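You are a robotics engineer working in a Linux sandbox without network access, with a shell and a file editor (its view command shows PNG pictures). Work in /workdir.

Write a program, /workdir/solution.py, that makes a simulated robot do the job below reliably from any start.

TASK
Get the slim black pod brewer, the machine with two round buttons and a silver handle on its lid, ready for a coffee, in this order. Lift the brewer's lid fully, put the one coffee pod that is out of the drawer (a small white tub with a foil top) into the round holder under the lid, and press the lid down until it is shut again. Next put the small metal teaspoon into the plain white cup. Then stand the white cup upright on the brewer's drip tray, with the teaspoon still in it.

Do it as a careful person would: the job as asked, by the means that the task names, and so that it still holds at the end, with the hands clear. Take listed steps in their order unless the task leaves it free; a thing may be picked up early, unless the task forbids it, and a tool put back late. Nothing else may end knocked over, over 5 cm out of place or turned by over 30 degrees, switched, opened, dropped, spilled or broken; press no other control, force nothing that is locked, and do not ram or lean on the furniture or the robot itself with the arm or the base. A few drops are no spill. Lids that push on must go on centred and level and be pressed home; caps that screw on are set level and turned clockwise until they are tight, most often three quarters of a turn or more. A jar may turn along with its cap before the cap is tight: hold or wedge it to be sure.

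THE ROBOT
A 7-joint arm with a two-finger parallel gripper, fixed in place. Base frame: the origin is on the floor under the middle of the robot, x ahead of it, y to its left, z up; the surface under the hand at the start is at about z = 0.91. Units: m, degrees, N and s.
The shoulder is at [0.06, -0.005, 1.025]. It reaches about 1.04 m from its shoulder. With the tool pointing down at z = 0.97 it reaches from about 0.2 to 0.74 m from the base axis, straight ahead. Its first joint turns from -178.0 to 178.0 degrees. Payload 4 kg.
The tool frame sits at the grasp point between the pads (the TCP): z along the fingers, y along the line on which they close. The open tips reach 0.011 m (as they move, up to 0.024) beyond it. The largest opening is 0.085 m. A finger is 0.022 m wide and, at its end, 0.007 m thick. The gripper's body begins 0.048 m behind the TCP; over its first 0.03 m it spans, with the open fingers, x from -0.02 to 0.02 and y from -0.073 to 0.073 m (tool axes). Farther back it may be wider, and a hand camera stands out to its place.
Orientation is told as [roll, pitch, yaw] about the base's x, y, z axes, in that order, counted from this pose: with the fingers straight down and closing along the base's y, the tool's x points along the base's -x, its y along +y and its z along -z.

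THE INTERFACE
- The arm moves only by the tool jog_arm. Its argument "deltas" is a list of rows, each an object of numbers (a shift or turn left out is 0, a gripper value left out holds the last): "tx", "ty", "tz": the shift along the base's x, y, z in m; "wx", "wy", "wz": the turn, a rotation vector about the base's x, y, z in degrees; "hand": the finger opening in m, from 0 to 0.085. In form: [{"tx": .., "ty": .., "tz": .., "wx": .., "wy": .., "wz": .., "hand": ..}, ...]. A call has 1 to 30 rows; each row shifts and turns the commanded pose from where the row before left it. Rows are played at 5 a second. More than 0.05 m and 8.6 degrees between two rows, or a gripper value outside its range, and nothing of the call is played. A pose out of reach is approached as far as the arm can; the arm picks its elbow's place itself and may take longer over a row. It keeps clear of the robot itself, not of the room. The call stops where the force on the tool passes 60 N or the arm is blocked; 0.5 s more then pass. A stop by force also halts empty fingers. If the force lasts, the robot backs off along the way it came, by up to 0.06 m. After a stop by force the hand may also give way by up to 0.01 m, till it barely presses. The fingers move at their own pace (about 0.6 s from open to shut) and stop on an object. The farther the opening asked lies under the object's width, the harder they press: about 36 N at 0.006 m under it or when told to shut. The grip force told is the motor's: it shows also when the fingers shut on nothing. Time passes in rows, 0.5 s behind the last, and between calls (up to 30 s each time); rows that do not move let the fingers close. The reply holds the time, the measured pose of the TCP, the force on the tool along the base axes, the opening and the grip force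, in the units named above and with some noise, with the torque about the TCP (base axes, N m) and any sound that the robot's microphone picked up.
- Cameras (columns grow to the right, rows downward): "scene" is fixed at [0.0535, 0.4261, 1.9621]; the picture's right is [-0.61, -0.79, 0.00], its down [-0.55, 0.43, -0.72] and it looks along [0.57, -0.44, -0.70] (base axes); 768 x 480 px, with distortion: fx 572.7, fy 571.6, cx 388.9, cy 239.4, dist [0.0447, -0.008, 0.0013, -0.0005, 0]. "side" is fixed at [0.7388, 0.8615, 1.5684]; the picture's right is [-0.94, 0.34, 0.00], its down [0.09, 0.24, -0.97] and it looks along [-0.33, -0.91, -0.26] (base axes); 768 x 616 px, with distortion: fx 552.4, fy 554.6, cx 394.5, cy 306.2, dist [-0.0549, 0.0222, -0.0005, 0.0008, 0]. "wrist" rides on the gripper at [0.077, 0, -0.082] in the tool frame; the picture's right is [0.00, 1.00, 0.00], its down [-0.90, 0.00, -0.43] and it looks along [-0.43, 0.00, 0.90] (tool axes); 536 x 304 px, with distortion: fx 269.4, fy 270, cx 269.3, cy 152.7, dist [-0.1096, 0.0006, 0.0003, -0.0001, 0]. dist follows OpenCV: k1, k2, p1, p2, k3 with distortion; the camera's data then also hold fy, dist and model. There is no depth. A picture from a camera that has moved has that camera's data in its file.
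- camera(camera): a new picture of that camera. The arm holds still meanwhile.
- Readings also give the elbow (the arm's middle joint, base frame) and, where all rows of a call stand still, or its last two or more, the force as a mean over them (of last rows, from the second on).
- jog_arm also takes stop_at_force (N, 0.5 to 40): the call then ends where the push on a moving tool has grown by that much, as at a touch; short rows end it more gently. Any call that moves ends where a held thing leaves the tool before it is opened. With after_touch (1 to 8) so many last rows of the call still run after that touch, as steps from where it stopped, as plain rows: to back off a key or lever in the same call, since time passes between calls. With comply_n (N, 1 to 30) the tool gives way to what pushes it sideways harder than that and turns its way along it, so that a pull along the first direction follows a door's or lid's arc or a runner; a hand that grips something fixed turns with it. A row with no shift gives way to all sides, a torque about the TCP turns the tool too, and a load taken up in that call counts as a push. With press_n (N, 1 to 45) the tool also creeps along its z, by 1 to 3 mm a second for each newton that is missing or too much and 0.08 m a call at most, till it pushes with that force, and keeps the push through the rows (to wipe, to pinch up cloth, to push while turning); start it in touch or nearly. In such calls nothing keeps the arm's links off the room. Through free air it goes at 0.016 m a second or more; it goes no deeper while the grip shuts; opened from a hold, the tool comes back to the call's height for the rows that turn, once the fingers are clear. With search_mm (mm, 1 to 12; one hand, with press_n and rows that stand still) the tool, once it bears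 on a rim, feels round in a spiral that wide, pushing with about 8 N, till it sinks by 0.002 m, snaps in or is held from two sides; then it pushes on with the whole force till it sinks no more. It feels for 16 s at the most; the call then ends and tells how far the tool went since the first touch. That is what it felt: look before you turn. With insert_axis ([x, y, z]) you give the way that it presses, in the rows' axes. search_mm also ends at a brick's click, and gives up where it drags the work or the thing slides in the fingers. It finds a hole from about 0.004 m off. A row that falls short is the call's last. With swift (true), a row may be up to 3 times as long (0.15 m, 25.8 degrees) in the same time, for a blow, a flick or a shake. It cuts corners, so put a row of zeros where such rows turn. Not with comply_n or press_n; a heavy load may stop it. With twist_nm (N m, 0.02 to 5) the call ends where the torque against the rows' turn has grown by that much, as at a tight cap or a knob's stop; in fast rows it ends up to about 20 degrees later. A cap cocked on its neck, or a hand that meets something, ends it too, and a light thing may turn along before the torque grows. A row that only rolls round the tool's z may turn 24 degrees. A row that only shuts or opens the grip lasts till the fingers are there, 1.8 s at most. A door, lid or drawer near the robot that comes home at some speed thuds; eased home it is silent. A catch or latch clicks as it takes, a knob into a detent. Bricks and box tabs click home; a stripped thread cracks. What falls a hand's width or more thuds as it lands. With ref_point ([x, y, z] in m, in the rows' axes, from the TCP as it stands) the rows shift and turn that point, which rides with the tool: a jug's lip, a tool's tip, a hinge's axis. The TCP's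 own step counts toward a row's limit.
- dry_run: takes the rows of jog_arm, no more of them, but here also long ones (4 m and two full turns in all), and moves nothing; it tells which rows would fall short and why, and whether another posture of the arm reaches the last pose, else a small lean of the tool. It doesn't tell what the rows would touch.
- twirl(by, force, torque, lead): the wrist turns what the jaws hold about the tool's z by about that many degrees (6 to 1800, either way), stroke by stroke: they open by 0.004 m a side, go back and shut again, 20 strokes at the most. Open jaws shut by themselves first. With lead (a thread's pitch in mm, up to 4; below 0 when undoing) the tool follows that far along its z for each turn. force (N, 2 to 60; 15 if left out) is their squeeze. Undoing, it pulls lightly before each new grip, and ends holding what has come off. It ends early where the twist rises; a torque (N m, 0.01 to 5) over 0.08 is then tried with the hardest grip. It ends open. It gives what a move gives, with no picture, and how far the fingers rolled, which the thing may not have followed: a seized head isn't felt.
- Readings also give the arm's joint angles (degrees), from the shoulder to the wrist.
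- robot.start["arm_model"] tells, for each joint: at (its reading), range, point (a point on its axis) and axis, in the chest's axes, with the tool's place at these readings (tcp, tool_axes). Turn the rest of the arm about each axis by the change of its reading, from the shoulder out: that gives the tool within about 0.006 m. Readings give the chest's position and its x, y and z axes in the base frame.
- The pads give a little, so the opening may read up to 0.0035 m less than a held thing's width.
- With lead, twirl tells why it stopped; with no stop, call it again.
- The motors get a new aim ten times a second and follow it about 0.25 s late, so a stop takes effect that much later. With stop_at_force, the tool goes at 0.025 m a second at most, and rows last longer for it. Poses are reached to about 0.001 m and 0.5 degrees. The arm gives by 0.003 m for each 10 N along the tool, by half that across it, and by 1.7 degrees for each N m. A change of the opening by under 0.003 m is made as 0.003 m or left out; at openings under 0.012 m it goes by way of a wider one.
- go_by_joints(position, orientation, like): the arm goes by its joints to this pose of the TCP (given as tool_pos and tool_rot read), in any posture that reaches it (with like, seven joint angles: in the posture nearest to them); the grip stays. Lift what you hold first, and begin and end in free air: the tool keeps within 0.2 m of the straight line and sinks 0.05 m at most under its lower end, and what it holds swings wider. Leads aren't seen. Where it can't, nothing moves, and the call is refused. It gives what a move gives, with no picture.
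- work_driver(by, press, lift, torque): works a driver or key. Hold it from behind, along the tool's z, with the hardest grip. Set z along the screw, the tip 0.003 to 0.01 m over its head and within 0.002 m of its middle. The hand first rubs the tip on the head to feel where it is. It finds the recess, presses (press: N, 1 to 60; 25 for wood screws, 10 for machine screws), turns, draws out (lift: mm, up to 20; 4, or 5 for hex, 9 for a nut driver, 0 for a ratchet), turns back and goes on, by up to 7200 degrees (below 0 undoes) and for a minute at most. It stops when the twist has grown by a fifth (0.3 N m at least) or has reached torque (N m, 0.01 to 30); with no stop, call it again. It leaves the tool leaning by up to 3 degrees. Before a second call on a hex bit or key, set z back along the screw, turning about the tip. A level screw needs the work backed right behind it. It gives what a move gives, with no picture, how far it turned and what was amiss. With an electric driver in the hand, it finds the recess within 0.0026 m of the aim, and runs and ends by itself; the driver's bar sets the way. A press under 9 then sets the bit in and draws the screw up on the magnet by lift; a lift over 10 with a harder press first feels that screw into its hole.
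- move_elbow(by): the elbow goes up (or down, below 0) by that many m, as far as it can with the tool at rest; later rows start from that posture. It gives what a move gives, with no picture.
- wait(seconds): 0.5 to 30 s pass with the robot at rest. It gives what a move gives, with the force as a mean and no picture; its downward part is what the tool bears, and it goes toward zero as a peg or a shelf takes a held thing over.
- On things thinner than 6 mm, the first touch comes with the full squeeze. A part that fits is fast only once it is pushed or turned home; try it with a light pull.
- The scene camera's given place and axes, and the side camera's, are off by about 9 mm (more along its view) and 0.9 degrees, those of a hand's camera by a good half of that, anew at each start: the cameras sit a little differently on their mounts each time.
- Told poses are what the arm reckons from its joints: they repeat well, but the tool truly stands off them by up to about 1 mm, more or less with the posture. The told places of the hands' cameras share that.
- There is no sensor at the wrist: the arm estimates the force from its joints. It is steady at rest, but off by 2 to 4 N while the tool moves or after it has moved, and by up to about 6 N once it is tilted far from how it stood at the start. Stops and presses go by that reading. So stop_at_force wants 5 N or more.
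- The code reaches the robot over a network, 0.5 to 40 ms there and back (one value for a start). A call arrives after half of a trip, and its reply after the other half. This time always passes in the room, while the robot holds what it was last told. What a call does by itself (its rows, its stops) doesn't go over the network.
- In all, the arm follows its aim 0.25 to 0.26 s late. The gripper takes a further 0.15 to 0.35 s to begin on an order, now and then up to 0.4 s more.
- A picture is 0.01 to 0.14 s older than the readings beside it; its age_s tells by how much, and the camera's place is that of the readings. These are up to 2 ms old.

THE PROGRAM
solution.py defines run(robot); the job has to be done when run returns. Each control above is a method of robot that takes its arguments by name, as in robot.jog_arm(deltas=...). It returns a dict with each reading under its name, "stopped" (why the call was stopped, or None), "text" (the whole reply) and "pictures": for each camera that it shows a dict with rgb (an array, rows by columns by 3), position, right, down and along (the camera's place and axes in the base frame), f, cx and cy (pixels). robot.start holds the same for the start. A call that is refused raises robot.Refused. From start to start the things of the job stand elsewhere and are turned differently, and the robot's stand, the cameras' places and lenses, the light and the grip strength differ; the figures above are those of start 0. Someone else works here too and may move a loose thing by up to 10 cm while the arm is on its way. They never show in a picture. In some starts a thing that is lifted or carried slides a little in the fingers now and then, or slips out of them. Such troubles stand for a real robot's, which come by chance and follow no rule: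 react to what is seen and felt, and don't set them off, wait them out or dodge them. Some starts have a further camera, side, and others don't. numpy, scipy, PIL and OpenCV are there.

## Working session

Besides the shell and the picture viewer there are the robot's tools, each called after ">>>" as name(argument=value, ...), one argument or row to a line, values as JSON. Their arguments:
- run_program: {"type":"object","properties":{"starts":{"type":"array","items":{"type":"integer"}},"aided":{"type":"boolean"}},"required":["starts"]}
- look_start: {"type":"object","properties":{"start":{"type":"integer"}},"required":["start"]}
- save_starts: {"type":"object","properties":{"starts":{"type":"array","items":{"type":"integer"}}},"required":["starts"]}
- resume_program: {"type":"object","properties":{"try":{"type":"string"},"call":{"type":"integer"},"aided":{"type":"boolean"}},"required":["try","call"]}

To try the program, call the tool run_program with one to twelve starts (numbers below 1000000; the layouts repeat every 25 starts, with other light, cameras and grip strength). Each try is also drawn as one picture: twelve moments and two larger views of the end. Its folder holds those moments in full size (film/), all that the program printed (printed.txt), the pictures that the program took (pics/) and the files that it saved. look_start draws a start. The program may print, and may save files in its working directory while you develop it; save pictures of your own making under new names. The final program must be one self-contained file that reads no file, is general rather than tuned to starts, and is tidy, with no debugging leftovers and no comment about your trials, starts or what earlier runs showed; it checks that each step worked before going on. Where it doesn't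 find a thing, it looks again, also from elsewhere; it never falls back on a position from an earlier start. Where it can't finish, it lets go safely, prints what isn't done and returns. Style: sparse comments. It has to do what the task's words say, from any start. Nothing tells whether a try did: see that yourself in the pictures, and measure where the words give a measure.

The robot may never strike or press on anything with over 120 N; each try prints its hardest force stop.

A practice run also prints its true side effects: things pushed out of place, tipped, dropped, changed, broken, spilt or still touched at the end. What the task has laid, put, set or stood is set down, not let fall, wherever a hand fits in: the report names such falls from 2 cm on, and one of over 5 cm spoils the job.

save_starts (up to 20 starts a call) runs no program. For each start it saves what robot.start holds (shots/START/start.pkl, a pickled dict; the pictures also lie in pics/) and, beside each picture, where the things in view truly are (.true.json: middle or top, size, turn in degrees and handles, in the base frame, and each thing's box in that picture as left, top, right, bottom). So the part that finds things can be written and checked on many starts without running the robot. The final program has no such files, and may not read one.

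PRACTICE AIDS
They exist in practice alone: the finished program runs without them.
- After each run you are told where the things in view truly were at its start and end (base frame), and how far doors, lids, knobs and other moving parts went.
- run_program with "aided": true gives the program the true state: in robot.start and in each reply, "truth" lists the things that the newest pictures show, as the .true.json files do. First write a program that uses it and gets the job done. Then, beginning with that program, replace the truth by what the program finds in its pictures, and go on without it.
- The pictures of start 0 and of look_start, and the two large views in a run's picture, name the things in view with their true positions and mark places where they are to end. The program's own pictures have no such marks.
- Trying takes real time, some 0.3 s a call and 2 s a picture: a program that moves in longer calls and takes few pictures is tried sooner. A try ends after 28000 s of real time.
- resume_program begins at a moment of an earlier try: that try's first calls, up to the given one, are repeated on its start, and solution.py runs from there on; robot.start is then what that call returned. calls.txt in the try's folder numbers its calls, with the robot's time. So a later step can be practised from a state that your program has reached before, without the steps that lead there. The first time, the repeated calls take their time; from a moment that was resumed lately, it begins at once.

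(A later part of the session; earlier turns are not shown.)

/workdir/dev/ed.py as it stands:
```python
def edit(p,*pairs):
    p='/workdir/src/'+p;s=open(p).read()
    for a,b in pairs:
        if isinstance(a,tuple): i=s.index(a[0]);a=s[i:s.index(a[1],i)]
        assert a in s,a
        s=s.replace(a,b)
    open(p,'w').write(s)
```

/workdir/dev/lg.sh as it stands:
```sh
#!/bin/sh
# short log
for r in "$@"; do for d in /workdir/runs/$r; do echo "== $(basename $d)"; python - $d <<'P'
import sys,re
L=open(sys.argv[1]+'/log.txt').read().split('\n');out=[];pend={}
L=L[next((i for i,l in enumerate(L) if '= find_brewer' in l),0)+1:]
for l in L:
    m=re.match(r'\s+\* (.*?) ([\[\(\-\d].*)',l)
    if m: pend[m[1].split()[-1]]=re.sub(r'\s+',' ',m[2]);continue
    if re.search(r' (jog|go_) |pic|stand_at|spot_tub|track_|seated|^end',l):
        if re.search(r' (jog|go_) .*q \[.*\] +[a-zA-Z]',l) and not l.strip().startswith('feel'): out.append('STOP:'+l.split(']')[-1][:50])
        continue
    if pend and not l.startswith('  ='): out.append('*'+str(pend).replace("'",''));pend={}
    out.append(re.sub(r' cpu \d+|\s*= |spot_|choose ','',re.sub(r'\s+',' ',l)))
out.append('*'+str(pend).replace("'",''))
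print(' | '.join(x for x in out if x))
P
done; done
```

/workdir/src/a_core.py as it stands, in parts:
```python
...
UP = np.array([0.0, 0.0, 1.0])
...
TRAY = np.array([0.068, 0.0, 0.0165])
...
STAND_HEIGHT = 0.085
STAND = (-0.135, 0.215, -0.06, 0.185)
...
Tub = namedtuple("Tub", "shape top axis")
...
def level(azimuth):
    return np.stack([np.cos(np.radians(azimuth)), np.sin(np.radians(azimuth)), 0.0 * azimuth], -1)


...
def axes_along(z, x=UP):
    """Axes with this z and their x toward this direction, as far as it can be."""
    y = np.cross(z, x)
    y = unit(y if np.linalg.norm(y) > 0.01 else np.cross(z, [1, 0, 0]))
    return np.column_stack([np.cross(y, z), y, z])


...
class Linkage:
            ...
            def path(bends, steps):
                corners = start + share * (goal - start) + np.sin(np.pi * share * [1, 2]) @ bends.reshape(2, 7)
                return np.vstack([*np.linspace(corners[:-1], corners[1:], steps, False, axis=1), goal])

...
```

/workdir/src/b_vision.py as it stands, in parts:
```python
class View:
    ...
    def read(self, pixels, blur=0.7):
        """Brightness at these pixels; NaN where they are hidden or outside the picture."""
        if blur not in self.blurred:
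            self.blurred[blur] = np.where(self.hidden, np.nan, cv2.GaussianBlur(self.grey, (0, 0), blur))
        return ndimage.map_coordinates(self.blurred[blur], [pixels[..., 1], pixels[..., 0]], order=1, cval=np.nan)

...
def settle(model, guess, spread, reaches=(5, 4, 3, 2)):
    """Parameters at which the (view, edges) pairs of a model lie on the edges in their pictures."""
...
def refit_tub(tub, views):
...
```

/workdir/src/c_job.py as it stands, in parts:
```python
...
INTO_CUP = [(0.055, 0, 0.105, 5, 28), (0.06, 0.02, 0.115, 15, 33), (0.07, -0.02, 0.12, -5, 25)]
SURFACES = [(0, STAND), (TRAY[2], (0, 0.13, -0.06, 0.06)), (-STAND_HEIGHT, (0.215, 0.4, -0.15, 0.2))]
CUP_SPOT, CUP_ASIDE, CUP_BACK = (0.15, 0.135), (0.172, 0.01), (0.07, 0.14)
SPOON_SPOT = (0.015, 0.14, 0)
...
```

View /workdir/v/m.png

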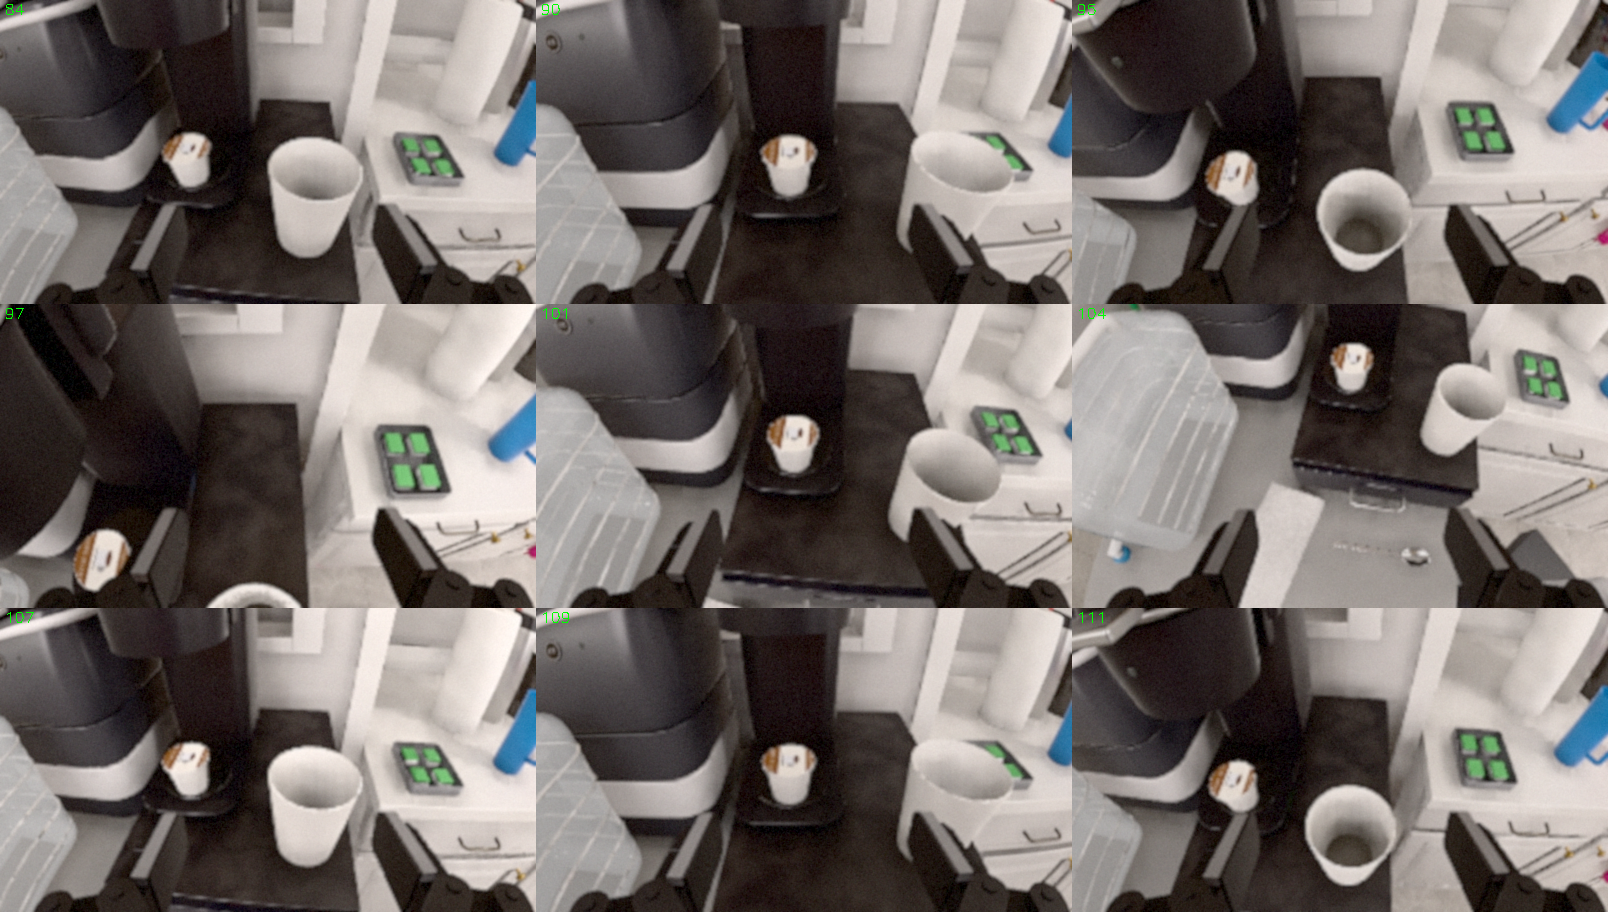

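```bash
cd /workdir && cp -r src dev/src_v3 && ./build.sh && awk 'length>120{print FILENAME": "FNR": "length": "$0}' src/a_core.py src/b_vision.py src/c_job.py; python -m pyflakes --version; cat dev/ed.py; python - <<'P'
import ast,re
src=open('/workdir/solution.py').read()
t=ast.parse(src)
names=set()
for n in ast.walk(t):
    if isinstance(n,(ast.FunctionDef,ast.ClassDef)): names.add(n.name)
for n in t.body:
    if isinstance(n,ast.Assign):
        for x in ast.walk(n.targets[0]):
            if isinstance(x,ast.Name): names.add(x.id)
    if isinstance(n,(ast.Import,ast.ImportFrom)):
        for a in n.names: names.add(a.asname or a.name)
for n in sorted(names):
    if len(re.findall(r'\b'+re.escape(n)+r'\b',src))<2: print('unused',n)
P
```

```text
src/b_vision.py: 219: 121:     x = settle(model, np.append(mount, np.zeros(4)), [0.005] * 3 + [0.008] * 3 + [0.01, 0.01, 0.002, 3], (6, 5, 4, 3, 2))
src/b_vision.py: 295: 123:     tubs = [refit_tub(tub, views) for tub in [Tub(shape, tops[k], axes[k]) for k in np.argsort(-fits)[:3]] + list(guesses)]
src/c_job.py: 90: 121:         goals += [(0, axes_along(UP, level(brewer.facing + heading)), shape.height / 2) for heading in (10, 45, 90, -25)]
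def edit(p,*pairs):
    p='/workdir/src/'+p;s=open(p).read()
    for a,b in pairs:
        if isinstance(a,tuple): i=s.index(a[0]);a=s[i:s.index(a[1],i)]
        assert a in s,a
        s=s.replace(a,b)
    open(p,'w').write(s)
unused run
python3.13: No module named pyflakes
```

```bash
cd /workdir && python - <<'P'
import sys; sys.path.insert(0,'/workdir/dev')
from ed import edit
edit('b_vision.py',
("""    x = settle(model, np.append(mount, np.zeros(4)), [0.005] * 3 + [0.008] * 3 + [0.01, 0.01, 0.002, 3], (6, 5, 4, 3, 2))
""","""    spread = [0.005] * 3 + [0.008] * 3 + [0.01, 0.01, 0.002, 3]
    x = settle(model, np.append(mount, np.zeros(4)), spread, (6, 5, 4, 3, 2))
"""),
("""    tubs = [refit_tub(tub, views) for tub in [Tub(shape, tops[k], axes[k]) for k in np.argsort(-fits)[:3]] + list(guesses)]
""","""    likeliest = [Tub(shape, tops[k], axes[k]) for k in np.argsort(-fits)[:3]]
    tubs = [refit_tub(tub, views) for tub in (*likeliest, *guesses)]
"""))
edit('c_job.py',
("""        goals += [(0, axes_along(UP, level(brewer.facing + heading)), shape.height / 2) for heading in (10, 45, 90, -25)]
""","""        goals += [(0, axes_along(UP, level(brewer.facing + heading)), shape.height / 2)
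                  for heading in (10, 45, 90, -25)]
"""),
("""SURFACES = [(0, STAND), (TRAY[2], (0, 0.13, -0.06, 0.06)), (-STAND_HEIGHT, (0.215, 0.4, -0.15, 0.2))]
""","""SURFACES = [(0, STAND), (TRAY[2], (0, 0.13, -0.06, 0.06))]
"""))
P
./build.sh d_log.py && awk 'length>120{print FILENAME": "FNR": "length": "$0}' src/a_core.py src/b_vision.py src/c_job.py
```

```text
(no output)
```

>>> run_program(
  starts=[200,201,202,203,204,205,206,207,208,209],
)

```text
start 200: the program ran to its end; ended at 198 s after 118 calls; force stops 0; side effects: none; picture: runs/026_start200/film.png
truly, at the start (base frame, m): brewer lid middle [0.642, 0.171, 1.272], turned to 0.0 degrees (shut 0.0, open 80.0); dark roast pod middle [0.615, 0.198, 1.043], turned 135.0 degrees; teaspoon middle [0.573, 0.049, 1.007], turned 135.0 degrees; coffee cup middle [0.481, 0.141, 1.053], turned 135.0 degrees; brewer's drip tray top [0.631, 0.182, 1.022], turned 135.0 degrees; dishwasher tablet middle [0.468, -0.154, 0.922], turned 135.0 degrees; dishwasher tablet middle [0.511, -0.197, 0.922], turned 135.0 degrees; dishwasher tablet middle [0.437, -0.185, 0.922], turned 135.0 degrees; tablet tray middle [0.474, -0.191, 0.922], turned 135.0 degrees; dishwasher tablet middle [0.479, -0.228, 0.922], turned 135.0 degrees; pod stand middle [0.606, 0.118, 0.962], turned -135.0 degrees; pod brewer middle [0.679, 0.134, 1.131], turned -135.0 degrees; decaf pod middle [0.468, 0.157, 0.95], turned -145.0 degrees; blue tumbler middle [0.339, -0.339, 0.992], turned 135.0 degrees; brewer tank middle [0.734, 0.079, 1.25], turned -135.0 degrees; pod drawer middle [0.564, 0.161, 0.939], slid to 0.0 (shut 0.0, open 0.25)
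truly, at the end (base frame, m): brewer lid middle [0.642, 0.171, 1.272], turned to -0.0 degrees (shut 0.0, open 80.0); dark roast pod middle [0.634, 0.18, 1.229], turned 143.0 degrees; brewer top [0.633, 0.181, 1.207], turned -135.0 degrees; teaspoon middle [0.639, 0.197, 1.088], turned 166.0 degrees; coffee cup middle [0.634, 0.179, 1.069], turned 135.0 degrees; brewer's drip tray top [0.631, 0.183, 1.022], turned 135.0 degrees; hazelnut pod middle [0.518, 0.206, 0.95], turned 175.0 degrees; decaf pod middle [0.468, 0.157, 0.95], turned -145.0 degrees; large cup button middle [0.614, 0.169, 1.286], slid to -0.0 (shut 0.0, open 0.002); small cup button middle [0.645, 0.2, 1.286], slid to -0.0 (shut 0.0, open 0.002); pod drawer middle [0.564, 0.161, 0.939], slid to 0.0 (shut 0.0, open 0.25); white cloth middle [0.502, 0.423, 0.921], its own corners [[0.477, 0.528, 0.921], [0.477, 0.527, 0.923], [0.586, 0.363, 0.923], [0.589, 0.364, 0.921]], 58% lying open; pod stand middle [0.606, 0.118, 0.962], turned -135.0 degrees; pod brewer middle [0.679, 0.134, 1.131], turned -135.0 degrees; ice button middle [0.773, 0.337, 1.18], slid to -0.0 (shut 0.0, open 0.002); sealed water jug middle [0.684, 0.49, 1.047], turned -135.0 degrees
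truly, parts that move: brewer lid turns from 0 (shut) to 80 (open) degrees: 0 at the start, 0 to 80 on the way, -0 at the end; pod drawer slides from 0 (shut) to 250 (open) mm: 0 at the start, 0 to 0 on the way, 0 at the end; large cup button slides from 0 (shut) to 2 (open) mm: -0 at the start, -0 to -0 on the way, -0 at the end; small cup button slides from 0 (shut) to 2 (open) mm: -0 at the start, -0 to -0 on the way, -0 at the end; ice button slides from 0 (shut) to 2 (open) mm: -0 at the start, -0 to -0 on the way, -0 at the end; ice maker lid turns from 0 (shut) to 85 (open) degrees: -0 at the start, -0 to -0 on the way, -0 at the end
load pod: it does not go into the holder
The brewer is ready.

start 201: the program ran to its end; ended at 271 s after 166 calls; force stops 0; side effects: none; picture: runs/026_start201/film.png
truly, at the start (base frame, m): brewer lid middle [0.571, 0.1, 1.272], turned to 0.0 degrees (shut 0.0, open 80.0); dark roast pod middle [0.544, 0.127, 1.043], turned 135.0 degrees; teaspoon middle [0.502, -0.021, 1.007], turned 135.0 degrees; coffee cup middle [0.41, 0.071, 1.053], turned 135.0 degrees; brewer's drip tray top [0.56, 0.112, 1.022], turned 135.0 degrees; pod brewer middle [0.608, 0.064, 1.131], turned -135.0 degrees; dishwasher tablet middle [0.397, -0.225, 0.922], turned 135.0 degrees; pod stand middle [0.536, 0.048, 0.962], turned -135.0 degrees; dishwasher tablet middle [0.44, -0.267, 0.922], turned 135.0 degrees; tablet tray middle [0.403, -0.262, 0.922], turned 135.0 degrees; brewer tank middle [0.663, 0.008, 1.25], turned -135.0 degrees; dishwasher tablet middle [0.366, -0.256, 0.922], turned 135.0 degrees; dishwasher tablet middle [0.409, -0.298, 0.922], turned 135.0 degrees; large cup button middle [0.543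, 0.098, 1.286], slid to -0.0 (shut 0.0, open 0.002); pod drawer middle [0.493, 0.09, 0.939], slid to 0.0 (shut 0.0, open 0.25); coffee pod box middle [0.727, -0.122, 1.332], turned -135.0 degrees
truly, at the end (base frame, m): brewer lid middle [0.571, 0.1, 1.272], turned to -0.0 degrees (shut 0.0, open 80.0); dark roast pod middle [0.563, 0.109, 1.229], turned 150.0 degrees; brewer top [0.562, 0.109, 1.207], turned -135.0 degrees; teaspoon middle [0.562, 0.126, 1.087], turned 175.0 degrees; coffee cup middle [0.563, 0.108, 1.069], turned 141.0 degrees; brewer's drip tray top [0.56, 0.112, 1.022], turned 135.0 degrees; large cup button middle [0.543, 0.097, 1.286], slid to -0.0 (shut 0.0, open 0.002); small cup button middle [0.574, 0.128, 1.286], slid to -0.0 (shut 0.0, open 0.002); pod drawer middle [0.493, 0.09, 0.939], slid to 0.0 (shut 0.0, open 0.25); white cloth middle [0.431, 0.353, 0.921], its own corners [[0.406, 0.457, 0.921], [0.406, 0.456, 0.923], [0.516, 0.292, 0.923], [0.518, 0.293, 0.921]], 58% lying open; pod stand middle [0.536, 0.048, 0.962], turned -135.0 degrees; pod brewer middle [0.608, 0.063, 1.131], turned -135.0 degrees; ice button middle [0.702, 0.267, 1.18], slid to -0.0 (shut 0.0, open 0.002); sealed water jug middle [0.613, 0.419, 1.047], turned -135.0 degrees; brewer tank middle [0.663, 0.008, 1.25], turned -135.0 degrees; ice maker middle [0.778, 0.191, 1.072], turned -135.0 degrees
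truly, parts that move: brewer lid turns from 0 (shut) to 80 (open) degrees: 0 at the start, 0 to 80 on the way, -0 at the end; large cup button slides from 0 (shut) to 2 (open) mm: -0 at the start, -0 to -0 on the way, -0 at the end; pod drawer slides from 0 (shut) to 250 (open) mm: 0 at the start, 0 to 0 on the way, 0 at the end; small cup button slides from 0 (shut) to 2 (open) mm: -0 at the start, -0 to -0 on the way, -0 at the end; ice button slides from 0 (shut) to 2 (open) mm: -0 at the start, -0 to -0 on the way, -0 at the end; ice maker lid turns from 0 (shut) to 85 (open) degrees: -0 at the start, -0 to -0 on the way, -0 at the end
load pod: stopped in row 15: the held thing left the tool; the commanded pose is now the measured one
put spoon: stopped in row 6: the held thing left the tool; the commanded pose is now the measured one
The brewer is ready.

start 202: the program ran to its end; ended at 199 s after 118 calls; force stops 0; side effects: none; picture: runs/026_start202/film.png
truly, at the start (base frame, m): brewer lid middle [0.483, 0.425, 1.272], turned to 0.0 degrees (shut 0.0, open 80.0); dark roast pod middle [0.445, 0.425, 1.043], turned -180.0 degrees; teaspoon middle [0.52, 0.29, 1.007], turned -180.0 degrees; coffee cup middle [0.39, 0.29, 1.053], turned 180.0 degrees; brewer's drip tray top [0.467, 0.425, 1.022], turned 180.0 degrees; dishwasher tablet middle [0.59, 0.072, 0.922], turned -180.0 degrees; dishwasher tablet middle [0.59, 0.028, 0.922], turned -180.0 degrees; tablet tray middle [0.62, 0.05, 0.922], turned -180.0 degrees; dishwasher tablet middle [0.65, 0.072, 0.922], turned -180.0 degrees; dishwasher tablet middle [0.65, 0.028, 0.922], turned -180.0 degrees; blue tumbler middle [0.629, -0.15, 0.992], turned 180.0 degrees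; pod stand middle [0.495, 0.363, 0.962], turned -90.0 degrees; pod drawer middle [0.435, 0.362, 0.939], slid to 0.0 (shut 0.0, open 0.25); pod brewer middle [0.535, 0.425, 1.131], turned -90.0 degrees; large cup button middle [0.465, 0.403, 1.286], slid to -0.0 (shut 0.0, open 0.002); brewer tank middle [0.613, 0.425, 1.25], turned -90.0 degrees
truly, at the end (base frame, m): brewer lid middle [0.483, 0.425, 1.272], turned to -0.0 degrees (shut 0.0, open 80.0); dark roast pod middle [0.47, 0.424, 1.229], turned 173.0 degrees; teaspoon middle [0.466, 0.442, 1.088], turned -158.0 degrees; coffee cup middle [0.473, 0.424, 1.069], turned -163.0 degrees; brewer's drip tray top [0.467, 0.425, 1.022], turned -180.0 degrees; small cup button middle [0.465, 0.447, 1.286], slid to -0.0 (shut 0.0, open 0.002); large cup button middle [0.465, 0.403, 1.286], slid to -0.0 (shut 0.0, open 0.002); pod brewer middle [0.535, 0.425, 1.131], turned -90.0 degrees; ice button middle [0.458, 0.635, 1.18], slid to -0.0 (shut 0.0, open 0.002); pod stand middle [0.495, 0.363, 0.962], turned -90.0 degrees; pod drawer middle [0.435, 0.363, 0.939], slid to 0.0 (shut 0.0, open 0.25); brewer tank middle [0.613, 0.425, 1.25], turned -90.0 degrees; sealed water jug middle [0.287, 0.68, 1.047], turned -90.0 degrees; ice maker lid middle [0.562, 0.635, 1.241], turned to -0.0 degrees (shut 0.0, open 85.0); white cloth middle [0.205, 0.504, 0.921], its own corners [[0.114, 0.56, 0.921], [0.115, 0.559, 0.923], [0.308, 0.522, 0.923], [0.309, 0.523, 0.921]], 58% lying open; ice maker middle [0.565, 0.635, 1.072], turned -90.0 degrees
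truly, parts that move: brewer lid turns from 0 (shut) to 80 (open) degrees: 0 at the start, 0 to 79.9 on the way, -0 at the end; pod drawer slides from 0 (shut) to 250 (open) mm: 0 at the start, 0 to 0 on the way, 0 at the end; large cup button slides from 0 (shut) to 2 (open) mm: -0 at the start, -0 to -0 on the way, -0 at the end; small cup button slides from 0 (shut) to 2 (open) mm: -0 at the start, -0 to -0 on the way, -0 at the end; ice button slides from 0 (shut) to 2 (open) mm: -0 at the start, -0 to -0 on the way, -0 at the end; ice maker lid turns from 0 (shut) to 85 (open) degrees: -0 at the start, -0 to -0 on the way, -0 at the end
The brewer is ready.

start 203: the program ran to its end; ended at 187 s after 119 calls; force stops 0; side effects: none; picture: runs/026_start203/film.png
truly, at the start (base frame, m): brewer lid middle [0.642, 0.171, 1.272], turned to 0.0 degrees (shut 0.0, open 80.0); dark roast pod middle [0.615, 0.198, 1.043], turned 135.0 degrees; teaspoon middle [0.573, 0.049, 1.007], turned 135.0 degrees; coffee cup middle [0.481, 0.141, 1.053], turned 135.0 degrees; brewer's drip tray top [0.631, 0.182, 1.022], turned 135.0 degrees; dishwasher tablet middle [0.468, -0.154, 0.922], turned 135.0 degrees; dishwasher tablet middle [0.511, -0.197, 0.922], turned 135.0 degrees; dishwasher tablet middle [0.437, -0.185, 0.922], turned 135.0 degrees; tablet tray middle [0.474, -0.191, 0.922], turned 135.0 degrees; dishwasher tablet middle [0.479, -0.228, 0.922], turned 135.0 degrees; pod stand middle [0.606, 0.118, 0.962], turned -135.0 degrees; pod brewer middle [0.679, 0.134, 1.131], turned -135.0 degrees; blue tumbler middle [0.339, -0.339, 0.992], turned 135.0 degrees; brewer tank middle [0.734, 0.079, 1.25], turned -135.0 degrees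; pod drawer middle [0.564, 0.161, 0.939], slid to 0.0 (shut 0.0, open 0.25); large cup button middle [0.614, 0.168, 1.286], slid to -0.0 (shut 0.0, open 0.002)
truly, at the end (base frame, m): brewer lid middle [0.642, 0.171, 1.272], turned to -0.0 degrees (shut 0.0, open 80.0); dark roast pod middle [0.634, 0.181, 1.229], turned 149.0 degrees; brewer top [0.633, 0.18, 1.207], turned -135.0 degrees; teaspoon middle [0.636, 0.197, 1.087], turned 168.0 degrees; coffee cup middle [0.633, 0.179, 1.069], turned 135.0 degrees; brewer's drip tray top [0.631, 0.182, 1.022], turned 135.0 degrees; large cup button middle [0.614, 0.168, 1.286], slid to -0.0 (shut 0.0, open 0.002); small cup button middle [0.645, 0.199, 1.286], slid to -0.0 (shut 0.0, open 0.002); pod drawer middle [0.564, 0.161, 0.939], slid to 0.0 (shut 0.0, open 0.25); white cloth middle [0.502, 0.423, 0.921], its own corners [[0.477, 0.528, 0.921], [0.477, 0.527, 0.923], [0.586, 0.363, 0.923], [0.589, 0.364, 0.921]], 58% lying open; pod stand middle [0.606, 0.118, 0.962], turned -135.0 degrees; pod brewer middle [0.679, 0.134, 1.131], turned -135.0 degrees; ice button middle [0.773, 0.337, 1.18], slid to -0.0 (shut 0.0, open 0.002); sealed water jug middle [0.684, 0.49, 1.047], turned -135.0 degrees; brewer tank middle [0.734, 0.079, 1.25], turned -135.0 degrees; ice maker middle [0.849, 0.262, 1.072], turned -135.0 degrees
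truly, parts that move: brewer lid turns from 0 (shut) to 80 (open) degrees: 0 at the start, 0 to 80 on the way, -0 at the end; pod drawer slides from 0 (shut) to 250 (open) mm: 0 at the start, 0 to 0 on the way, 0 at the end; large cup button slides from 0 (shut) to 2 (open) mm: -0 at the start, -0 to -0 on the way, -0 at the end; small cup button slides from 0 (shut) to 2 (open) mm: -0 at the start, -0 to -0 on the way, -0 at the end; ice button slides from 0 (shut) to 2 (open) mm: -0 at the start, -0 to -0 on the way, -0 at the end; ice maker lid turns from 0 (shut) to 85 (open) degrees: -0 at the start, -0 to -0 on the way, -0 at the end
load pod: stopped in row 19: the held thing left the tool; the commanded pose is now the measured one
The brewer is ready.

start 204: the program ran to its end; ended at 206 s after 118 calls; force stops 0; side effects: none; picture: runs/026_start204/film.png
truly, at the start (base frame, m): brewer lid middle [0.571, 0.1, 1.272], turned to 0.0 degrees (shut 0.0, open 80.0); dark roast pod middle [0.544, 0.127, 1.043], turned 135.0 degrees; teaspoon middle [0.502, -0.021, 1.007], turned 135.0 degrees; coffee cup middle [0.41, 0.071, 1.053], turned 135.0 degrees; brewer's drip tray top [0.56, 0.112, 1.022], turned 135.0 degrees; pod brewer middle [0.608, 0.064, 1.131], turned -135.0 degrees; dishwasher tablet middle [0.397, -0.225, 0.922], turned 135.0 degrees; pod stand middle [0.536, 0.048, 0.962], turned -135.0 degrees; dishwasher tablet middle [0.44, -0.267, 0.922], turned 135.0 degrees; tablet tray middle [0.403, -0.262, 0.922], turned 135.0 degrees; brewer tank middle [0.663, 0.008, 1.25], turned -135.0 degrees; dishwasher tablet middle [0.366, -0.256, 0.922], turned 135.0 degrees; dishwasher tablet middle [0.409, -0.298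, 0.922], turned 135.0 degrees; large cup button middle [0.543, 0.098, 1.286], slid to -0.0 (shut 0.0, open 0.002); pod drawer middle [0.493, 0.09, 0.939], slid to 0.0 (shut 0.0, open 0.25); coffee pod box middle [0.727, -0.122, 1.332], turned -135.0 degrees
truly, at the end (base frame, m): brewer lid middle [0.571, 0.101, 1.272], turned to -0.0 degrees (shut 0.0, open 80.0); dark roast pod middle [0.561, 0.109, 1.229], turned 137.0 degrees; brewer top [0.562, 0.11, 1.207], turned -135.0 degrees; teaspoon middle [0.563, 0.13, 1.089], turned 174.0 degrees; coffee cup middle [0.564, 0.109, 1.069], turned 143.0 degrees; brewer's drip tray top [0.56, 0.112, 1.022], turned 135.0 degrees; large cup button middle [0.543, 0.098, 1.286], slid to -0.0 (shut 0.0, open 0.002); small cup button middle [0.574, 0.129, 1.286], slid to -0.0 (shut 0.0, open 0.002); pod drawer middle [0.493, 0.09, 0.939], slid to 0.0 (shut 0.0, open 0.25); white cloth middle [0.431, 0.353, 0.921], its own corners [[0.406, 0.457, 0.921], [0.406, 0.456, 0.923], [0.516, 0.292, 0.923], [0.518, 0.293, 0.921]], 58% lying open; pod stand middle [0.536, 0.048, 0.962], turned -135.0 degrees; pod brewer middle [0.608, 0.064, 1.131], turned -135.0 degrees; ice button middle [0.702, 0.267, 1.18], slid to -0.0 (shut 0.0, open 0.002); sealed water jug middle [0.613, 0.419, 1.047], turned -135.0 degrees; brewer tank middle [0.663, 0.009, 1.25], turned -135.0 degrees; ice maker lid middle [0.776, 0.193, 1.241], turned to -0.0 degrees (shut 0.0, open 85.0)
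truly, parts that move: brewer lid turns from 0 (shut) to 80 (open) degrees: 0 at the start, 0 to 80 on the way, -0 at the end; large cup button slides from 0 (shut) to 2 (open) mm: -0 at the start, -0 to -0 on the way, -0 at the end; pod drawer slides from 0 (shut) to 250 (open) mm: 0 at the start, 0 to 0 on the way, 0 at the end; small cup button slides from 0 (shut) to 2 (open) mm: -0 at the start, -0 to -0 on the way, -0 at the end; ice button slides from 0 (shut) to 2 (open) mm: -0 at the start, -0 to -0 on the way, -0 at the end; ice maker lid turns from 0 (shut) to 85 (open) degrees: -0 at the start, -0 to -0 on the way, -0 at the end
The brewer is ready.

start 205: the program ran to its end; ended at 196 s after 118 calls; force stops 0; side effects: none; picture: runs/026_start205/film.png
truly, at the start (base frame, m): brewer lid middle [0.483, 0.425, 1.272], turned to 0.0 degrees (shut 0.0, open 80.0); dark roast pod middle [0.445, 0.425, 1.043], turned -180.0 degrees; teaspoon middle [0.52, 0.29, 1.007], turned -180.0 degrees; coffee cup middle [0.39, 0.29, 1.053], turned 180.0 degrees; brewer's drip tray top [0.467, 0.425, 1.022], turned 180.0 degrees; dishwasher tablet middle [0.59, 0.072, 0.922], turned -180.0 degrees; dishwasher tablet middle [0.59, 0.028, 0.922], turned -180.0 degrees; tablet tray middle [0.62, 0.05, 0.922], turned -180.0 degrees; dishwasher tablet middle [0.65, 0.072, 0.922], turned -180.0 degrees; dishwasher tablet middle [0.65, 0.028, 0.922], turned -180.0 degrees; decaf pod middle [0.37, 0.292, 0.95], turned -100.0 degrees; blue tumbler middle [0.629, -0.15, 0.992], turned 180.0 degrees; pod stand middle [0.495, 0.363, 0.962], turned -90.0 degrees; pod drawer middle [0.435, 0.362, 0.939], slid to 0.0 (shut 0.0, open 0.25);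 pod brewer middle [0.535, 0.425, 1.131], turned -90.0 degrees; hazelnut pod middle [0.37, 0.362, 0.95], turned -140.0 degrees
truly, at the end (base frame, m): brewer lid middle [0.483, 0.425, 1.272], turned to -0.0 degrees (shut 0.0, open 80.0); dark roast pod middle [0.471, 0.424, 1.229], turned -172.0 degrees; teaspoon middle [0.464, 0.439, 1.087], turned -157.0 degrees; coffee cup middle [0.473, 0.424, 1.069], turned -163.0 degrees; brewer's drip tray top [0.467, 0.425, 1.022], turned 180.0 degrees; small cup button middle [0.465, 0.447, 1.286], slid to -0.0 (shut 0.0, open 0.002); large cup button middle [0.465, 0.403, 1.286], slid to -0.0 (shut 0.0, open 0.002); pod brewer middle [0.535, 0.425, 1.131], turned -90.0 degrees; ice button middle [0.458, 0.635, 1.18], slid to -0.0 (shut 0.0, open 0.002); hazelnut pod middle [0.37, 0.362, 0.95], turned -140.0 degrees; dark roast pod middle [0.438, 0.432, 0.95], turned -60.0 degrees; pod stand middle [0.495, 0.362, 0.962], turned -90.0 degrees; pod drawer middle [0.435, 0.362, 0.939], slid to 0.0 (shut 0.0, open 0.25); brewer tank middle [0.613, 0.425, 1.25], turned -90.0 degrees; decaf pod middle [0.37, 0.292, 0.95], turned -100.0 degrees; sealed water jug middle [0.287, 0.68, 1.047], turned -90.0 degrees
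truly, parts that move: brewer lid turns from 0 (shut) to 80 (open) degrees: 0 at the start, 0 to 80 on the way, -0 at the end; pod drawer slides from 0 (shut) to 250 (open) mm: 0 at the start, 0 to 0 on the way, 0 at the end; large cup button slides from 0 (shut) to 2 (open) mm: -0 at the start, -0 to -0 on the way, -0 at the end; small cup button slides from 0 (shut) to 2 (open) mm: -0 at the start, -0 to -0 on the way, -0 at the end; ice button slides from 0 (shut) to 2 (open) mm: -0 at the start, -0 to -0 on the way, -0 at the end; ice maker lid turns from 0 (shut) to 85 (open) degrees: -0 at the start, -0 to -0 on the way, -0 at the end
The brewer is ready.

start 206: the program ran to its end; ended at 173 s after 105 calls; force stops 0; side effects: none; picture: runs/026_start206/film.png
truly, at the start (base frame, m): brewer lid middle [0.642, 0.171, 1.272], turned to 0.0 degrees (shut 0.0, open 80.0); dark roast pod middle [0.615, 0.198, 1.043], turned 135.0 degrees; teaspoon middle [0.573, 0.049, 1.007], turned 135.0 degrees; coffee cup middle [0.481, 0.141, 1.053], turned 135.0 degrees; brewer's drip tray top [0.631, 0.182, 1.022], turned 135.0 degrees; dishwasher tablet middle [0.468, -0.154, 0.922], turned 135.0 degrees; dishwasher tablet middle [0.511, -0.197, 0.922], turned 135.0 degrees; dishwasher tablet middle [0.437, -0.185, 0.922], turned 135.0 degrees; tablet tray middle [0.474, -0.191, 0.922], turned 135.0 degrees; dishwasher tablet middle [0.479, -0.228, 0.922], turned 135.0 degrees; pod stand middle [0.606, 0.118, 0.962], turned -135.0 degrees; pod brewer middle [0.679, 0.134, 1.131], turned -135.0 degrees; blue tumbler middle [0.339, -0.339, 0.992], turned 135.0 degrees; brewer tank middle [0.734, 0.079, 1.25], turned -135.0 degrees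; pod drawer middle [0.564, 0.161, 0.939], slid to 0.0 (shut 0.0, open 0.25); large cup button middle [0.614, 0.168, 1.286], slid to -0.0 (shut 0.0, open 0.002)
truly, at the end (base frame, m): brewer lid middle [0.642, 0.171, 1.272], turned to -0.0 degrees (shut 0.0, open 80.0); dark roast pod middle [0.631, 0.181, 1.229], turned 139.0 degrees; teaspoon middle [0.644, 0.2, 1.09], turned 159.0 degrees; coffee cup middle [0.634, 0.18, 1.069], turned 134.0 degrees; brewer's drip tray top [0.631, 0.182, 1.022], turned 135.0 degrees; large cup button middle [0.614, 0.168, 1.286], slid to -0.0 (shut 0.0, open 0.002); small cup button middle [0.645, 0.199, 1.286], slid to -0.0 (shut 0.0, open 0.002); pod brewer middle [0.679, 0.134, 1.131], turned -135.0 degrees; pod stand middle [0.606, 0.118, 0.962], turned -135.0 degrees; pod drawer middle [0.564, 0.161, 0.939], slid to 0.0 (shut 0.0, open 0.25); brewer tank middle [0.734, 0.079, 1.25], turned -135.0 degrees; ice button middle [0.773, 0.337, 1.18], slid to -0.0 (shut 0.0, open 0.002); white cloth middle [0.502, 0.423, 0.921], its own corners [[0.477, 0.528, 0.921], [0.477, 0.527, 0.923], [0.586, 0.363, 0.923], [0.589, 0.364, 0.921]], 58% lying open; ice maker lid middle [0.846, 0.264, 1.241], turned to -0.0 degrees (shut 0.0, open 85.0); sealed water jug middle [0.684, 0.49, 1.047], turned -135.0 degrees; ice maker middle [0.849, 0.262, 1.072], turned -135.0 degrees
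truly, parts that move: brewer lid turns from 0 (shut) to 80 (open) degrees: 0 at the start, 0 to 80 on the way, -0 at the end; pod drawer slides from 0 (shut) to 250 (open) mm: 0 at the start, 0 to 0 on the way, 0 at the end; large cup button slides from 0 (shut) to 2 (open) mm: -0 at the start, -0 to -0 on the way, -0 at the end; small cup button slides from 0 (shut) to 2 (open) mm: -0 at the start, -0 to -0 on the way, -0 at the end; ice button slides from 0 (shut) to 2 (open) mm: -0 at the start, -0 to -0 on the way, -0 at the end; ice maker lid turns from 0 (shut) to 85 (open) degrees: -0 at the start, -0 to -0 on the way, -0 at the end
The brewer is ready.

start 207: the program ran to its end; ended at 211 s after 124 calls; force stops 0; side effects: none; picture: runs/026_start207/film.png
truly, at the start (base frame, m): brewer lid middle [0.571, 0.1, 1.272], turned to 0.0 degrees (shut 0.0, open 80.0); dark roast pod middle [0.544, 0.127, 1.043], turned 135.0 degrees; teaspoon middle [0.502, -0.021, 1.007], turned 135.0 degrees; coffee cup middle [0.41, 0.071, 1.053], turned 135.0 degrees; brewer's drip tray top [0.56, 0.112, 1.022], turned 135.0 degrees; pod brewer middle [0.608, 0.064, 1.131], turned -135.0 degrees; dishwasher tablet middle [0.397, -0.225, 0.922], turned 135.0 degrees; pod stand middle [0.536, 0.048, 0.962], turned -135.0 degrees; dishwasher tablet middle [0.44, -0.267, 0.922], turned 135.0 degrees; tablet tray middle [0.403, -0.262, 0.922], turned 135.0 degrees; brewer tank middle [0.663, 0.008, 1.25], turned -135.0 degrees; dishwasher tablet middle [0.366, -0.256, 0.922], turned 135.0 degrees; dishwasher tablet middle [0.409, -0.298, 0.922], turned 135.0 degrees; large cup button middle [0.543, 0.098, 1.286], slid to -0.0 (shut 0.0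, open 0.002); pod drawer middle [0.493, 0.09, 0.939], slid to 0.0 (shut 0.0, open 0.25); coffee pod box middle [0.727, -0.122, 1.332], turned -135.0 degrees
truly, at the end (base frame, m): brewer lid middle [0.571, 0.1, 1.272], turned to -0.0 degrees (shut 0.0, open 80.0); dark roast pod middle [0.562, 0.109, 1.229], turned 143.0 degrees; brewer top [0.562, 0.11, 1.207], turned -135.0 degrees; teaspoon middle [0.559, 0.124, 1.087], turned -172.0 degrees; coffee cup middle [0.563, 0.109, 1.069], turned 151.0 degrees; brewer's drip tray top [0.56, 0.112, 1.022], turned 135.0 degrees; large cup button middle [0.543, 0.097, 1.286], slid to -0.0 (shut 0.0, open 0.002); small cup button middle [0.574, 0.129, 1.286], slid to -0.0 (shut 0.0, open 0.002); pod drawer middle [0.493, 0.09, 0.939], slid to 0.0 (shut 0.0, open 0.25); white cloth middle [0.431, 0.353, 0.921], its own corners [[0.406, 0.457, 0.921], [0.406, 0.456, 0.923], [0.516, 0.292, 0.923], [0.518, 0.293, 0.921]], 58% lying open; pod stand middle [0.536, 0.048, 0.962], turned -135.0 degrees; pod brewer middle [0.608, 0.064, 1.131], turned -135.0 degrees; ice button middle [0.702, 0.267, 1.18], slid to -0.0 (shut 0.0, open 0.002); sealed water jug middle [0.613, 0.419, 1.047], turned -135.0 degrees; brewer tank middle [0.663, 0.008, 1.25], turned -135.0 degrees; ice maker middle [0.778, 0.191, 1.072], turned -135.0 degrees
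truly, parts that move: brewer lid turns from 0 (shut) to 80 (open) degrees: 0 at the start, 0 to 80 on the way, -0 at the end; large cup button slides from 0 (shut) to 2 (open) mm: -0 at the start, -0 to -0 on the way, -0 at the end; pod drawer slides from 0 (shut) to 250 (open) mm: 0 at the start, 0 to 0 on the way, 0 at the end; small cup button slides from 0 (shut) to 2 (open) mm: -0 at the start, -0 to -0 on the way, -0 at the end; ice button slides from 0 (shut) to 2 (open) mm: -0 at the start, -0 to -0 on the way, -0 at the end; ice maker lid turns from 0 (shut) to 85 (open) degrees: -0 at the start, -0 to -0 on the way, -0 at the end; dishwasher start button slides from 0 (shut) to 2 (open) mm: -0 at the start, -0 to -0 on the way, -0 at the end
The brewer is ready.

start 208: the program ran to its end; ended at 202 s after 119 calls; force stops 0; side effects: none; picture: runs/026_start208/film.png
truly, at the start (base frame, m): brewer lid middle [0.483, 0.425, 1.272], turned to 0.0 degrees (shut 0.0, open 80.0); dark roast pod middle [0.445, 0.425, 1.043], turned -180.0 degrees; teaspoon middle [0.52, 0.29, 1.007], turned -180.0 degrees; coffee cup middle [0.39, 0.29, 1.053], turned 180.0 degrees; brewer's drip tray top [0.467, 0.425, 1.022], turned 180.0 degrees; dishwasher tablet middle [0.59, 0.072, 0.922], turned -180.0 degrees; dishwasher tablet middle [0.59, 0.028, 0.922], turned -180.0 degrees; tablet tray middle [0.62, 0.05, 0.922], turned -180.0 degrees; dishwasher tablet middle [0.65, 0.072, 0.922], turned -180.0 degrees; dishwasher tablet middle [0.65, 0.028, 0.922], turned -180.0 degrees; blue tumbler middle [0.629, -0.15, 0.992], turned 180.0 degrees; pod stand middle [0.495, 0.363, 0.962], turned -90.0 degrees; pod drawer middle [0.435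, 0.362, 0.939], slid to 0.0 (shut 0.0, open 0.25); pod brewer middle [0.535, 0.425, 1.131], turned -90.0 degrees; large cup button middle [0.465, 0.403, 1.286], slid to -0.0 (shut 0.0, open 0.002); brewer tank middle [0.613, 0.425, 1.25], turned -90.0 degrees
truly, at the end (base frame, m): brewer lid middle [0.483, 0.425, 1.272], turned to -0.0 degrees (shut 0.0, open 80.0); dark roast pod middle [0.469, 0.426, 1.229], turned -175.0 degrees; teaspoon middle [0.462, 0.441, 1.088], turned -166.0 degrees; coffee cup middle [0.47, 0.424, 1.069], turned -163.0 degrees; brewer's drip tray top [0.467, 0.425, 1.022], turned 180.0 degrees; small cup button middle [0.465, 0.447, 1.286], slid to -0.0 (shut 0.0, open 0.002); large cup button middle [0.465, 0.403, 1.286], slid to -0.0 (shut 0.0, open 0.002); pod brewer middle [0.535, 0.425, 1.131], turned -90.0 degrees; ice button middle [0.458, 0.635, 1.18], slid to -0.0 (shut 0.0, open 0.002); pod drawer middle [0.435, 0.362, 0.939], slid to 0.0 (shut 0.0, open 0.25); pod stand middle [0.495, 0.362, 0.962], turned -90.0 degrees; brewer tank middle [0.613, 0.425, 1.25], turned -90.0 degrees; sealed water jug middle [0.287, 0.68, 1.047], turned -90.0 degrees; ice maker lid middle [0.562, 0.635, 1.241], turned to -0.0 degrees (shut 0.0, open 85.0); white cloth middle [0.205, 0.504, 0.921], its own corners [[0.114, 0.56, 0.921], [0.115, 0.559, 0.923], [0.308, 0.522, 0.923], [0.309, 0.523, 0.921]], 58% lying open; ice maker middle [0.565, 0.635, 1.072], turned -90.0 degrees
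truly, parts that move: brewer lid turns from 0 (shut) to 80 (open) degrees: 0 at the start, 0 to 80 on the way, -0 at the end; pod drawer slides from 0 (shut) to 250 (open) mm: 0 at the start, 0 to 0 on the way, 0 at the end; large cup button slides from 0 (shut) to 2 (open) mm: -0 at the start, -0 to -0 on the way, -0 at the end; small cup button slides from 0 (shut) to 2 (open) mm: -0 at the start, -0 to -0 on the way, -0 at the end; ice button slides from 0 (shut) to 2 (open) mm: -0 at the start, -0 to -0 on the way, -0 at the end; ice maker lid turns from 0 (shut) to 85 (open) degrees: -0 at the start, -0 to -0 on the way, -0 at the end
The brewer is ready.

start 209: the program ran to its end; ended at 174 s after 104 calls; force stops 0; side effects: none; picture: runs/026_start209/film.png
truly, at the start (base frame, m): brewer lid middle [0.642, 0.171, 1.272], turned to 0.0 degrees (shut 0.0, open 80.0); dark roast pod middle [0.615, 0.198, 1.043], turned 135.0 degrees; teaspoon middle [0.573, 0.049, 1.007], turned 135.0 degrees; coffee cup middle [0.481, 0.141, 1.053], turned 135.0 degrees; brewer's drip tray top [0.631, 0.182, 1.022], turned 135.0 degrees; dishwasher tablet middle [0.468, -0.154, 0.922], turned 135.0 degrees; dishwasher tablet middle [0.511, -0.197, 0.922], turned 135.0 degrees; dishwasher tablet middle [0.437, -0.185, 0.922], turned 135.0 degrees; tablet tray middle [0.474, -0.191, 0.922], turned 135.0 degrees; dishwasher tablet middle [0.479, -0.228, 0.922], turned 135.0 degrees; pod stand middle [0.606, 0.118, 0.962], turned -135.0 degrees; pod brewer middle [0.679, 0.134, 1.131], turned -135.0 degrees; blue tumbler middle [0.339, -0.339, 0.992], turned 135.0 degrees; brewer tank middle [0.734, 0.079, 1.25], turned -135.0 degrees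; pod drawer middle [0.564, 0.161, 0.939], slid to 0.0 (shut 0.0, open 0.25); large cup button middle [0.614, 0.168, 1.286], slid to -0.0 (shut 0.0, open 0.002)
truly, at the end (base frame, m): brewer lid middle [0.642, 0.171, 1.272], turned to -0.0 degrees (shut 0.0, open 80.0); dark roast pod middle [0.633, 0.179, 1.229], turned 143.0 degrees; brewer top [0.633, 0.18, 1.207], turned -135.0 degrees; teaspoon middle [0.639, 0.198, 1.088], turned 166.0 degrees; coffee cup middle [0.634, 0.179, 1.069], turned 135.0 degrees; brewer's drip tray top [0.631, 0.182, 1.022], turned 135.0 degrees; large cup button middle [0.614, 0.168, 1.286], slid to -0.0 (shut 0.0, open 0.002); small cup button middle [0.645, 0.199, 1.286], slid to -0.0 (shut 0.0, open 0.002); pod drawer middle [0.564, 0.161, 0.939], slid to 0.0 (shut 0.0, open 0.25); white cloth middle [0.502, 0.423, 0.921], its own corners [[0.477, 0.528, 0.921], [0.477, 0.527, 0.923], [0.586, 0.363, 0.923], [0.589, 0.364, 0.921]], 58% lying open; pod stand middle [0.606, 0.118, 0.962], turned -135.0 degrees; pod brewer middle [0.679, 0.134, 1.131], turned -135.0 degrees; ice button middle [0.773, 0.337, 1.18], slid to -0.0 (shut 0.0, open 0.002); sealed water jug middle [0.684, 0.49, 1.047], turned -135.0 degrees; brewer tank middle [0.734, 0.079, 1.25], turned -135.0 degrees; ice maker middle [0.849, 0.262, 1.072], turned -135.0 degrees
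truly, parts that move: brewer lid turns from 0 (shut) to 80 (open) degrees: 0 at the start, 0 to 80 on the way, -0 at the end; pod drawer slides from 0 (shut) to 250 (open) mm: 0 at the start, 0 to 0 on the way, 0 at the end; large cup button slides from 0 (shut) to 2 (open) mm: -0 at the start, -0 to -0 on the way, -0 at the end; small cup button slides from 0 (shut) to 2 (open) mm: -0 at the start, -0 to -0 on the way, -0 at the end; ice button slides from 0 (shut) to 2 (open) mm: -0 at the start, -0 to -0 on the way, -0 at the end; ice maker lid turns from 0 (shut) to 85 (open) degrees: -0 at the start, -0 to -0 on the way, -0 at the end
The brewer is ready.
```

```bash
cd /workdir; dev/lg.sh 026_start200 026_start201 026_start203 | cut -c1-1800; sed -n '/^load_pod/,/^shut_lid/p' runs/026_start200/log.txt | cut -c1-150 | tail -32
```

```text
== 026_start200
lift_lid | lid_is_up | lid_is_up True | load_pod | plan(0.40 az 5 pitch 11) |  !! load_pod Failed('it does not go into the holder') | pod_is_in | lid_is_up | lid_is_up True | pod_is_in False | load_pod | plan(0.40 az 5 pitch 11) | pod_is_in | lid_is_up | lid_is_up True | pod_is_in True | shut_lid | lid_is_shut | lid_is_shut True | put_spoon | spoon 0.993 spoon([0.02 0.138 0. ] 5) | plan(0.07 az 95 pitch 71) | spoon 0.853 spoon([0.02 0.136 0. ] 1) | spoon_is_in | cup_contents 0.0571 | spoon_is_in True | set_cup | move_cup | plan(0.20 az 5 pitch 5) | cup_is_set | spoon_is_in | cup_contents 0.00354 | spoon_is_in True | cup_is_set True | *{}
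== 026_start201
lift_lid | lid_is_up | lid_is_up True | load_pod | plan(0.40 az 5 pitch 11) | STOP: stopped in row 15: the held thing left the tool;  |  !! load_pod Failed('stopped in row 15: the held thing left the tool; the commanded pose is now the measured one') | pod_is_in | lid_is_up | lid_is_up True | pod_is_in False | load_pod | plan(0.32 az 5 pitch 11) | pod_is_in | lid_is_up | lid_is_up True | pod_is_in True | shut_lid | lid_is_shut | lid_is_shut True | put_spoon | spoon 0.99 spoon([0.017 0.136 0. ] 3) | plan(0.07 az 93 pitch 71) | spoon 0.94 spoon([0.021 0.137 0. ] -2) | STOP: stopped in row 6: the held thing left the tool; t |  !! put_spoon Failed('stopped in row 6: the held thing left the tool; the commanded pose is now the measured one') | spoon_is_in | cup_contents 0.00102 | cup_contents 0.00267 | spoon_is_in False | put_spoon | spoon 0.988 spoon([0.017 0.142 0. ] 20) | plan(0.21 az 110 pitch 71) | spoon 0.957 spoon([0.022 0.139 0. ] 16) | spoon_is_in | cup_contents 0.083 | spoon_is_in True | set_cup | move_cup | plan(0.23 az -3 pitch 5) | cup_is_set | spoon_is_in | cup_contents 0.009 | spoon_is_in True | cup_is_set True | *{}
== 026_start203
lift_lid | lid_is_up | lid_is_up True | load_pod | plan(0.40 az 5 pitch 11) | STOP: stopped in row 19: the held thing left the tool;  |  !! load_pod Failed('stopped in row 19: the held thing left the tool; the commanded pose is now the measured one') | pod_is_in | lid_is_up | lid_is_up True | pod_is_in False | load_pod | plan(0.32 az 5 pitch 11) | pod_is_in | lid_is_up | lid_is_up True | pod_is_in True | shut_lid | lid_is_shut | lid_is_shut True | put_spoon | spoon 0.977 spoon([0.018 0.138 0. ] 3) | plan(0.07 az 93 pitch 71) | spoon 0.71 spoon([0.021 0.134 0. ] 0) | spoon_is_in | cup_contents 0.0764 | spoon_is_in True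 | set_cup | move_cup | plan(0.20 az 5 pitch 5) | cup_is_set | spoon_is_in | cup_contents 0.00212 | spoon_is_in True | cup_is_set True | *{}
    follow jog 60.4 [0.251 0.11  0.15 ] w 0.0851 F [ 4. -1. -2.] q [  76.   25.    4.   98.   64.   98. -127.]  
    pic 11 wrist
    follow jog 61.7 [0.234 0.02  0.125] w 0.0851 F [ 3. -0.  2.] q [  70.   40.    8.   79.   66.   98. -121.]  
    pic 12 wrist
  = spot_tub 0.759 cup([0.148 0.134 0.047] [0. 0. 1.])
  = spot_tub 0.896 pod([0.091 0.    0.037] [0. 0. 1.])
  = choose plan(0.40 az 5 pitch 11)
    approach jog 65.7 [0.234 0.02  0.125] w 0.0704 F [ 3. -0.  1.] q [  70.   40.    8.   79.   66.   98. -121.]  
    follow jog 66.9 [0.16  0.006 0.073] w 0.0704 F [ 3. -1.  2.] q [  64.   40.    9.   91.   73.   84. -130.]  
    pic 13 wrist
  = spot_tub 0.224 cup([0.148 0.134 0.047] [0. 0. 1.])
  = spot_tub 0.897 pod([ 0.09  -0.     0.037] [0. 0. 1.])
    follow jog 69.3 [ 0.095 -0.     0.061] w 0.0704 F [ 4. -1. -0.] q [  58.   41.   11.   92.   77.   77. -132.]  
    pic 14 wrist
  = spot_tub 0.05 cup([-0.102  0.186  0.047] [0. 0. 1.])
  = spot_tub 0.764 pod([0.09  0.    0.036] [0. 0. 1.])
    grip jog 71.1 [ 0.095 -0.     0.061] w 0.0416 F [ 4. -1. -0.] q [  58.   41.   11.   92.   77.   77. -132.]  
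    follow jog 76.5 [0.07  0.001 0.313] w 0.0416 F [ 3. -2.  2.] q [ 55.  27.  11.  68.  74.  83. -92.]  
    feel jog 82.5 [0.07  0.001 0.265] w 0.0416 F [ 3. -2.  3.] q [  55.   28.   12.   75.   75.   81. -101.] stopped in row 27: the force on the tool 
    load_pod jog 83.6 [0.07  0.001 0.265] w 0.0499 F [ 2. -2.  2.] q [  55.   28.   12.   75.   75.   81. -101.]  
    load_pod jog 84.3 [0.07  0.001 0.29 ] w 0.0499 F [ 3. -2.  1.] q [ 55.  27.  12.  71.  74.  82. -96.]  
    let_go jog 85.7 [0.149 0.008 0.306] w 0.0499 F [ 5. -0.  1.] q [ 63.  27.  10.  68.  74.  92. -95.]  
pod_is_in cpu 10
lid_is_up cpu 10
    follow jog 86.7 [ 0.19  -0.001  0.36 ] w 0.0499 F [ 3. -1.  1.] q [ 67.  30.  10.  54.  75.  98. -85.]  
    visits jog 88.0 [0.189 0.    0.36 ] w 0.0851 F [ 3. -1.  1.] q [ 67.  30.  11.  55.  76.  98. -86.]  
    pic 15 wrist
  = track_brewer 0.654 brewer([0.2 0.1 0.2] -0.3 lid 79.2)
  = seated_fit 0.703
  = lid_is_up True
  = pod_is_in True
shut_lid cpu 10
```

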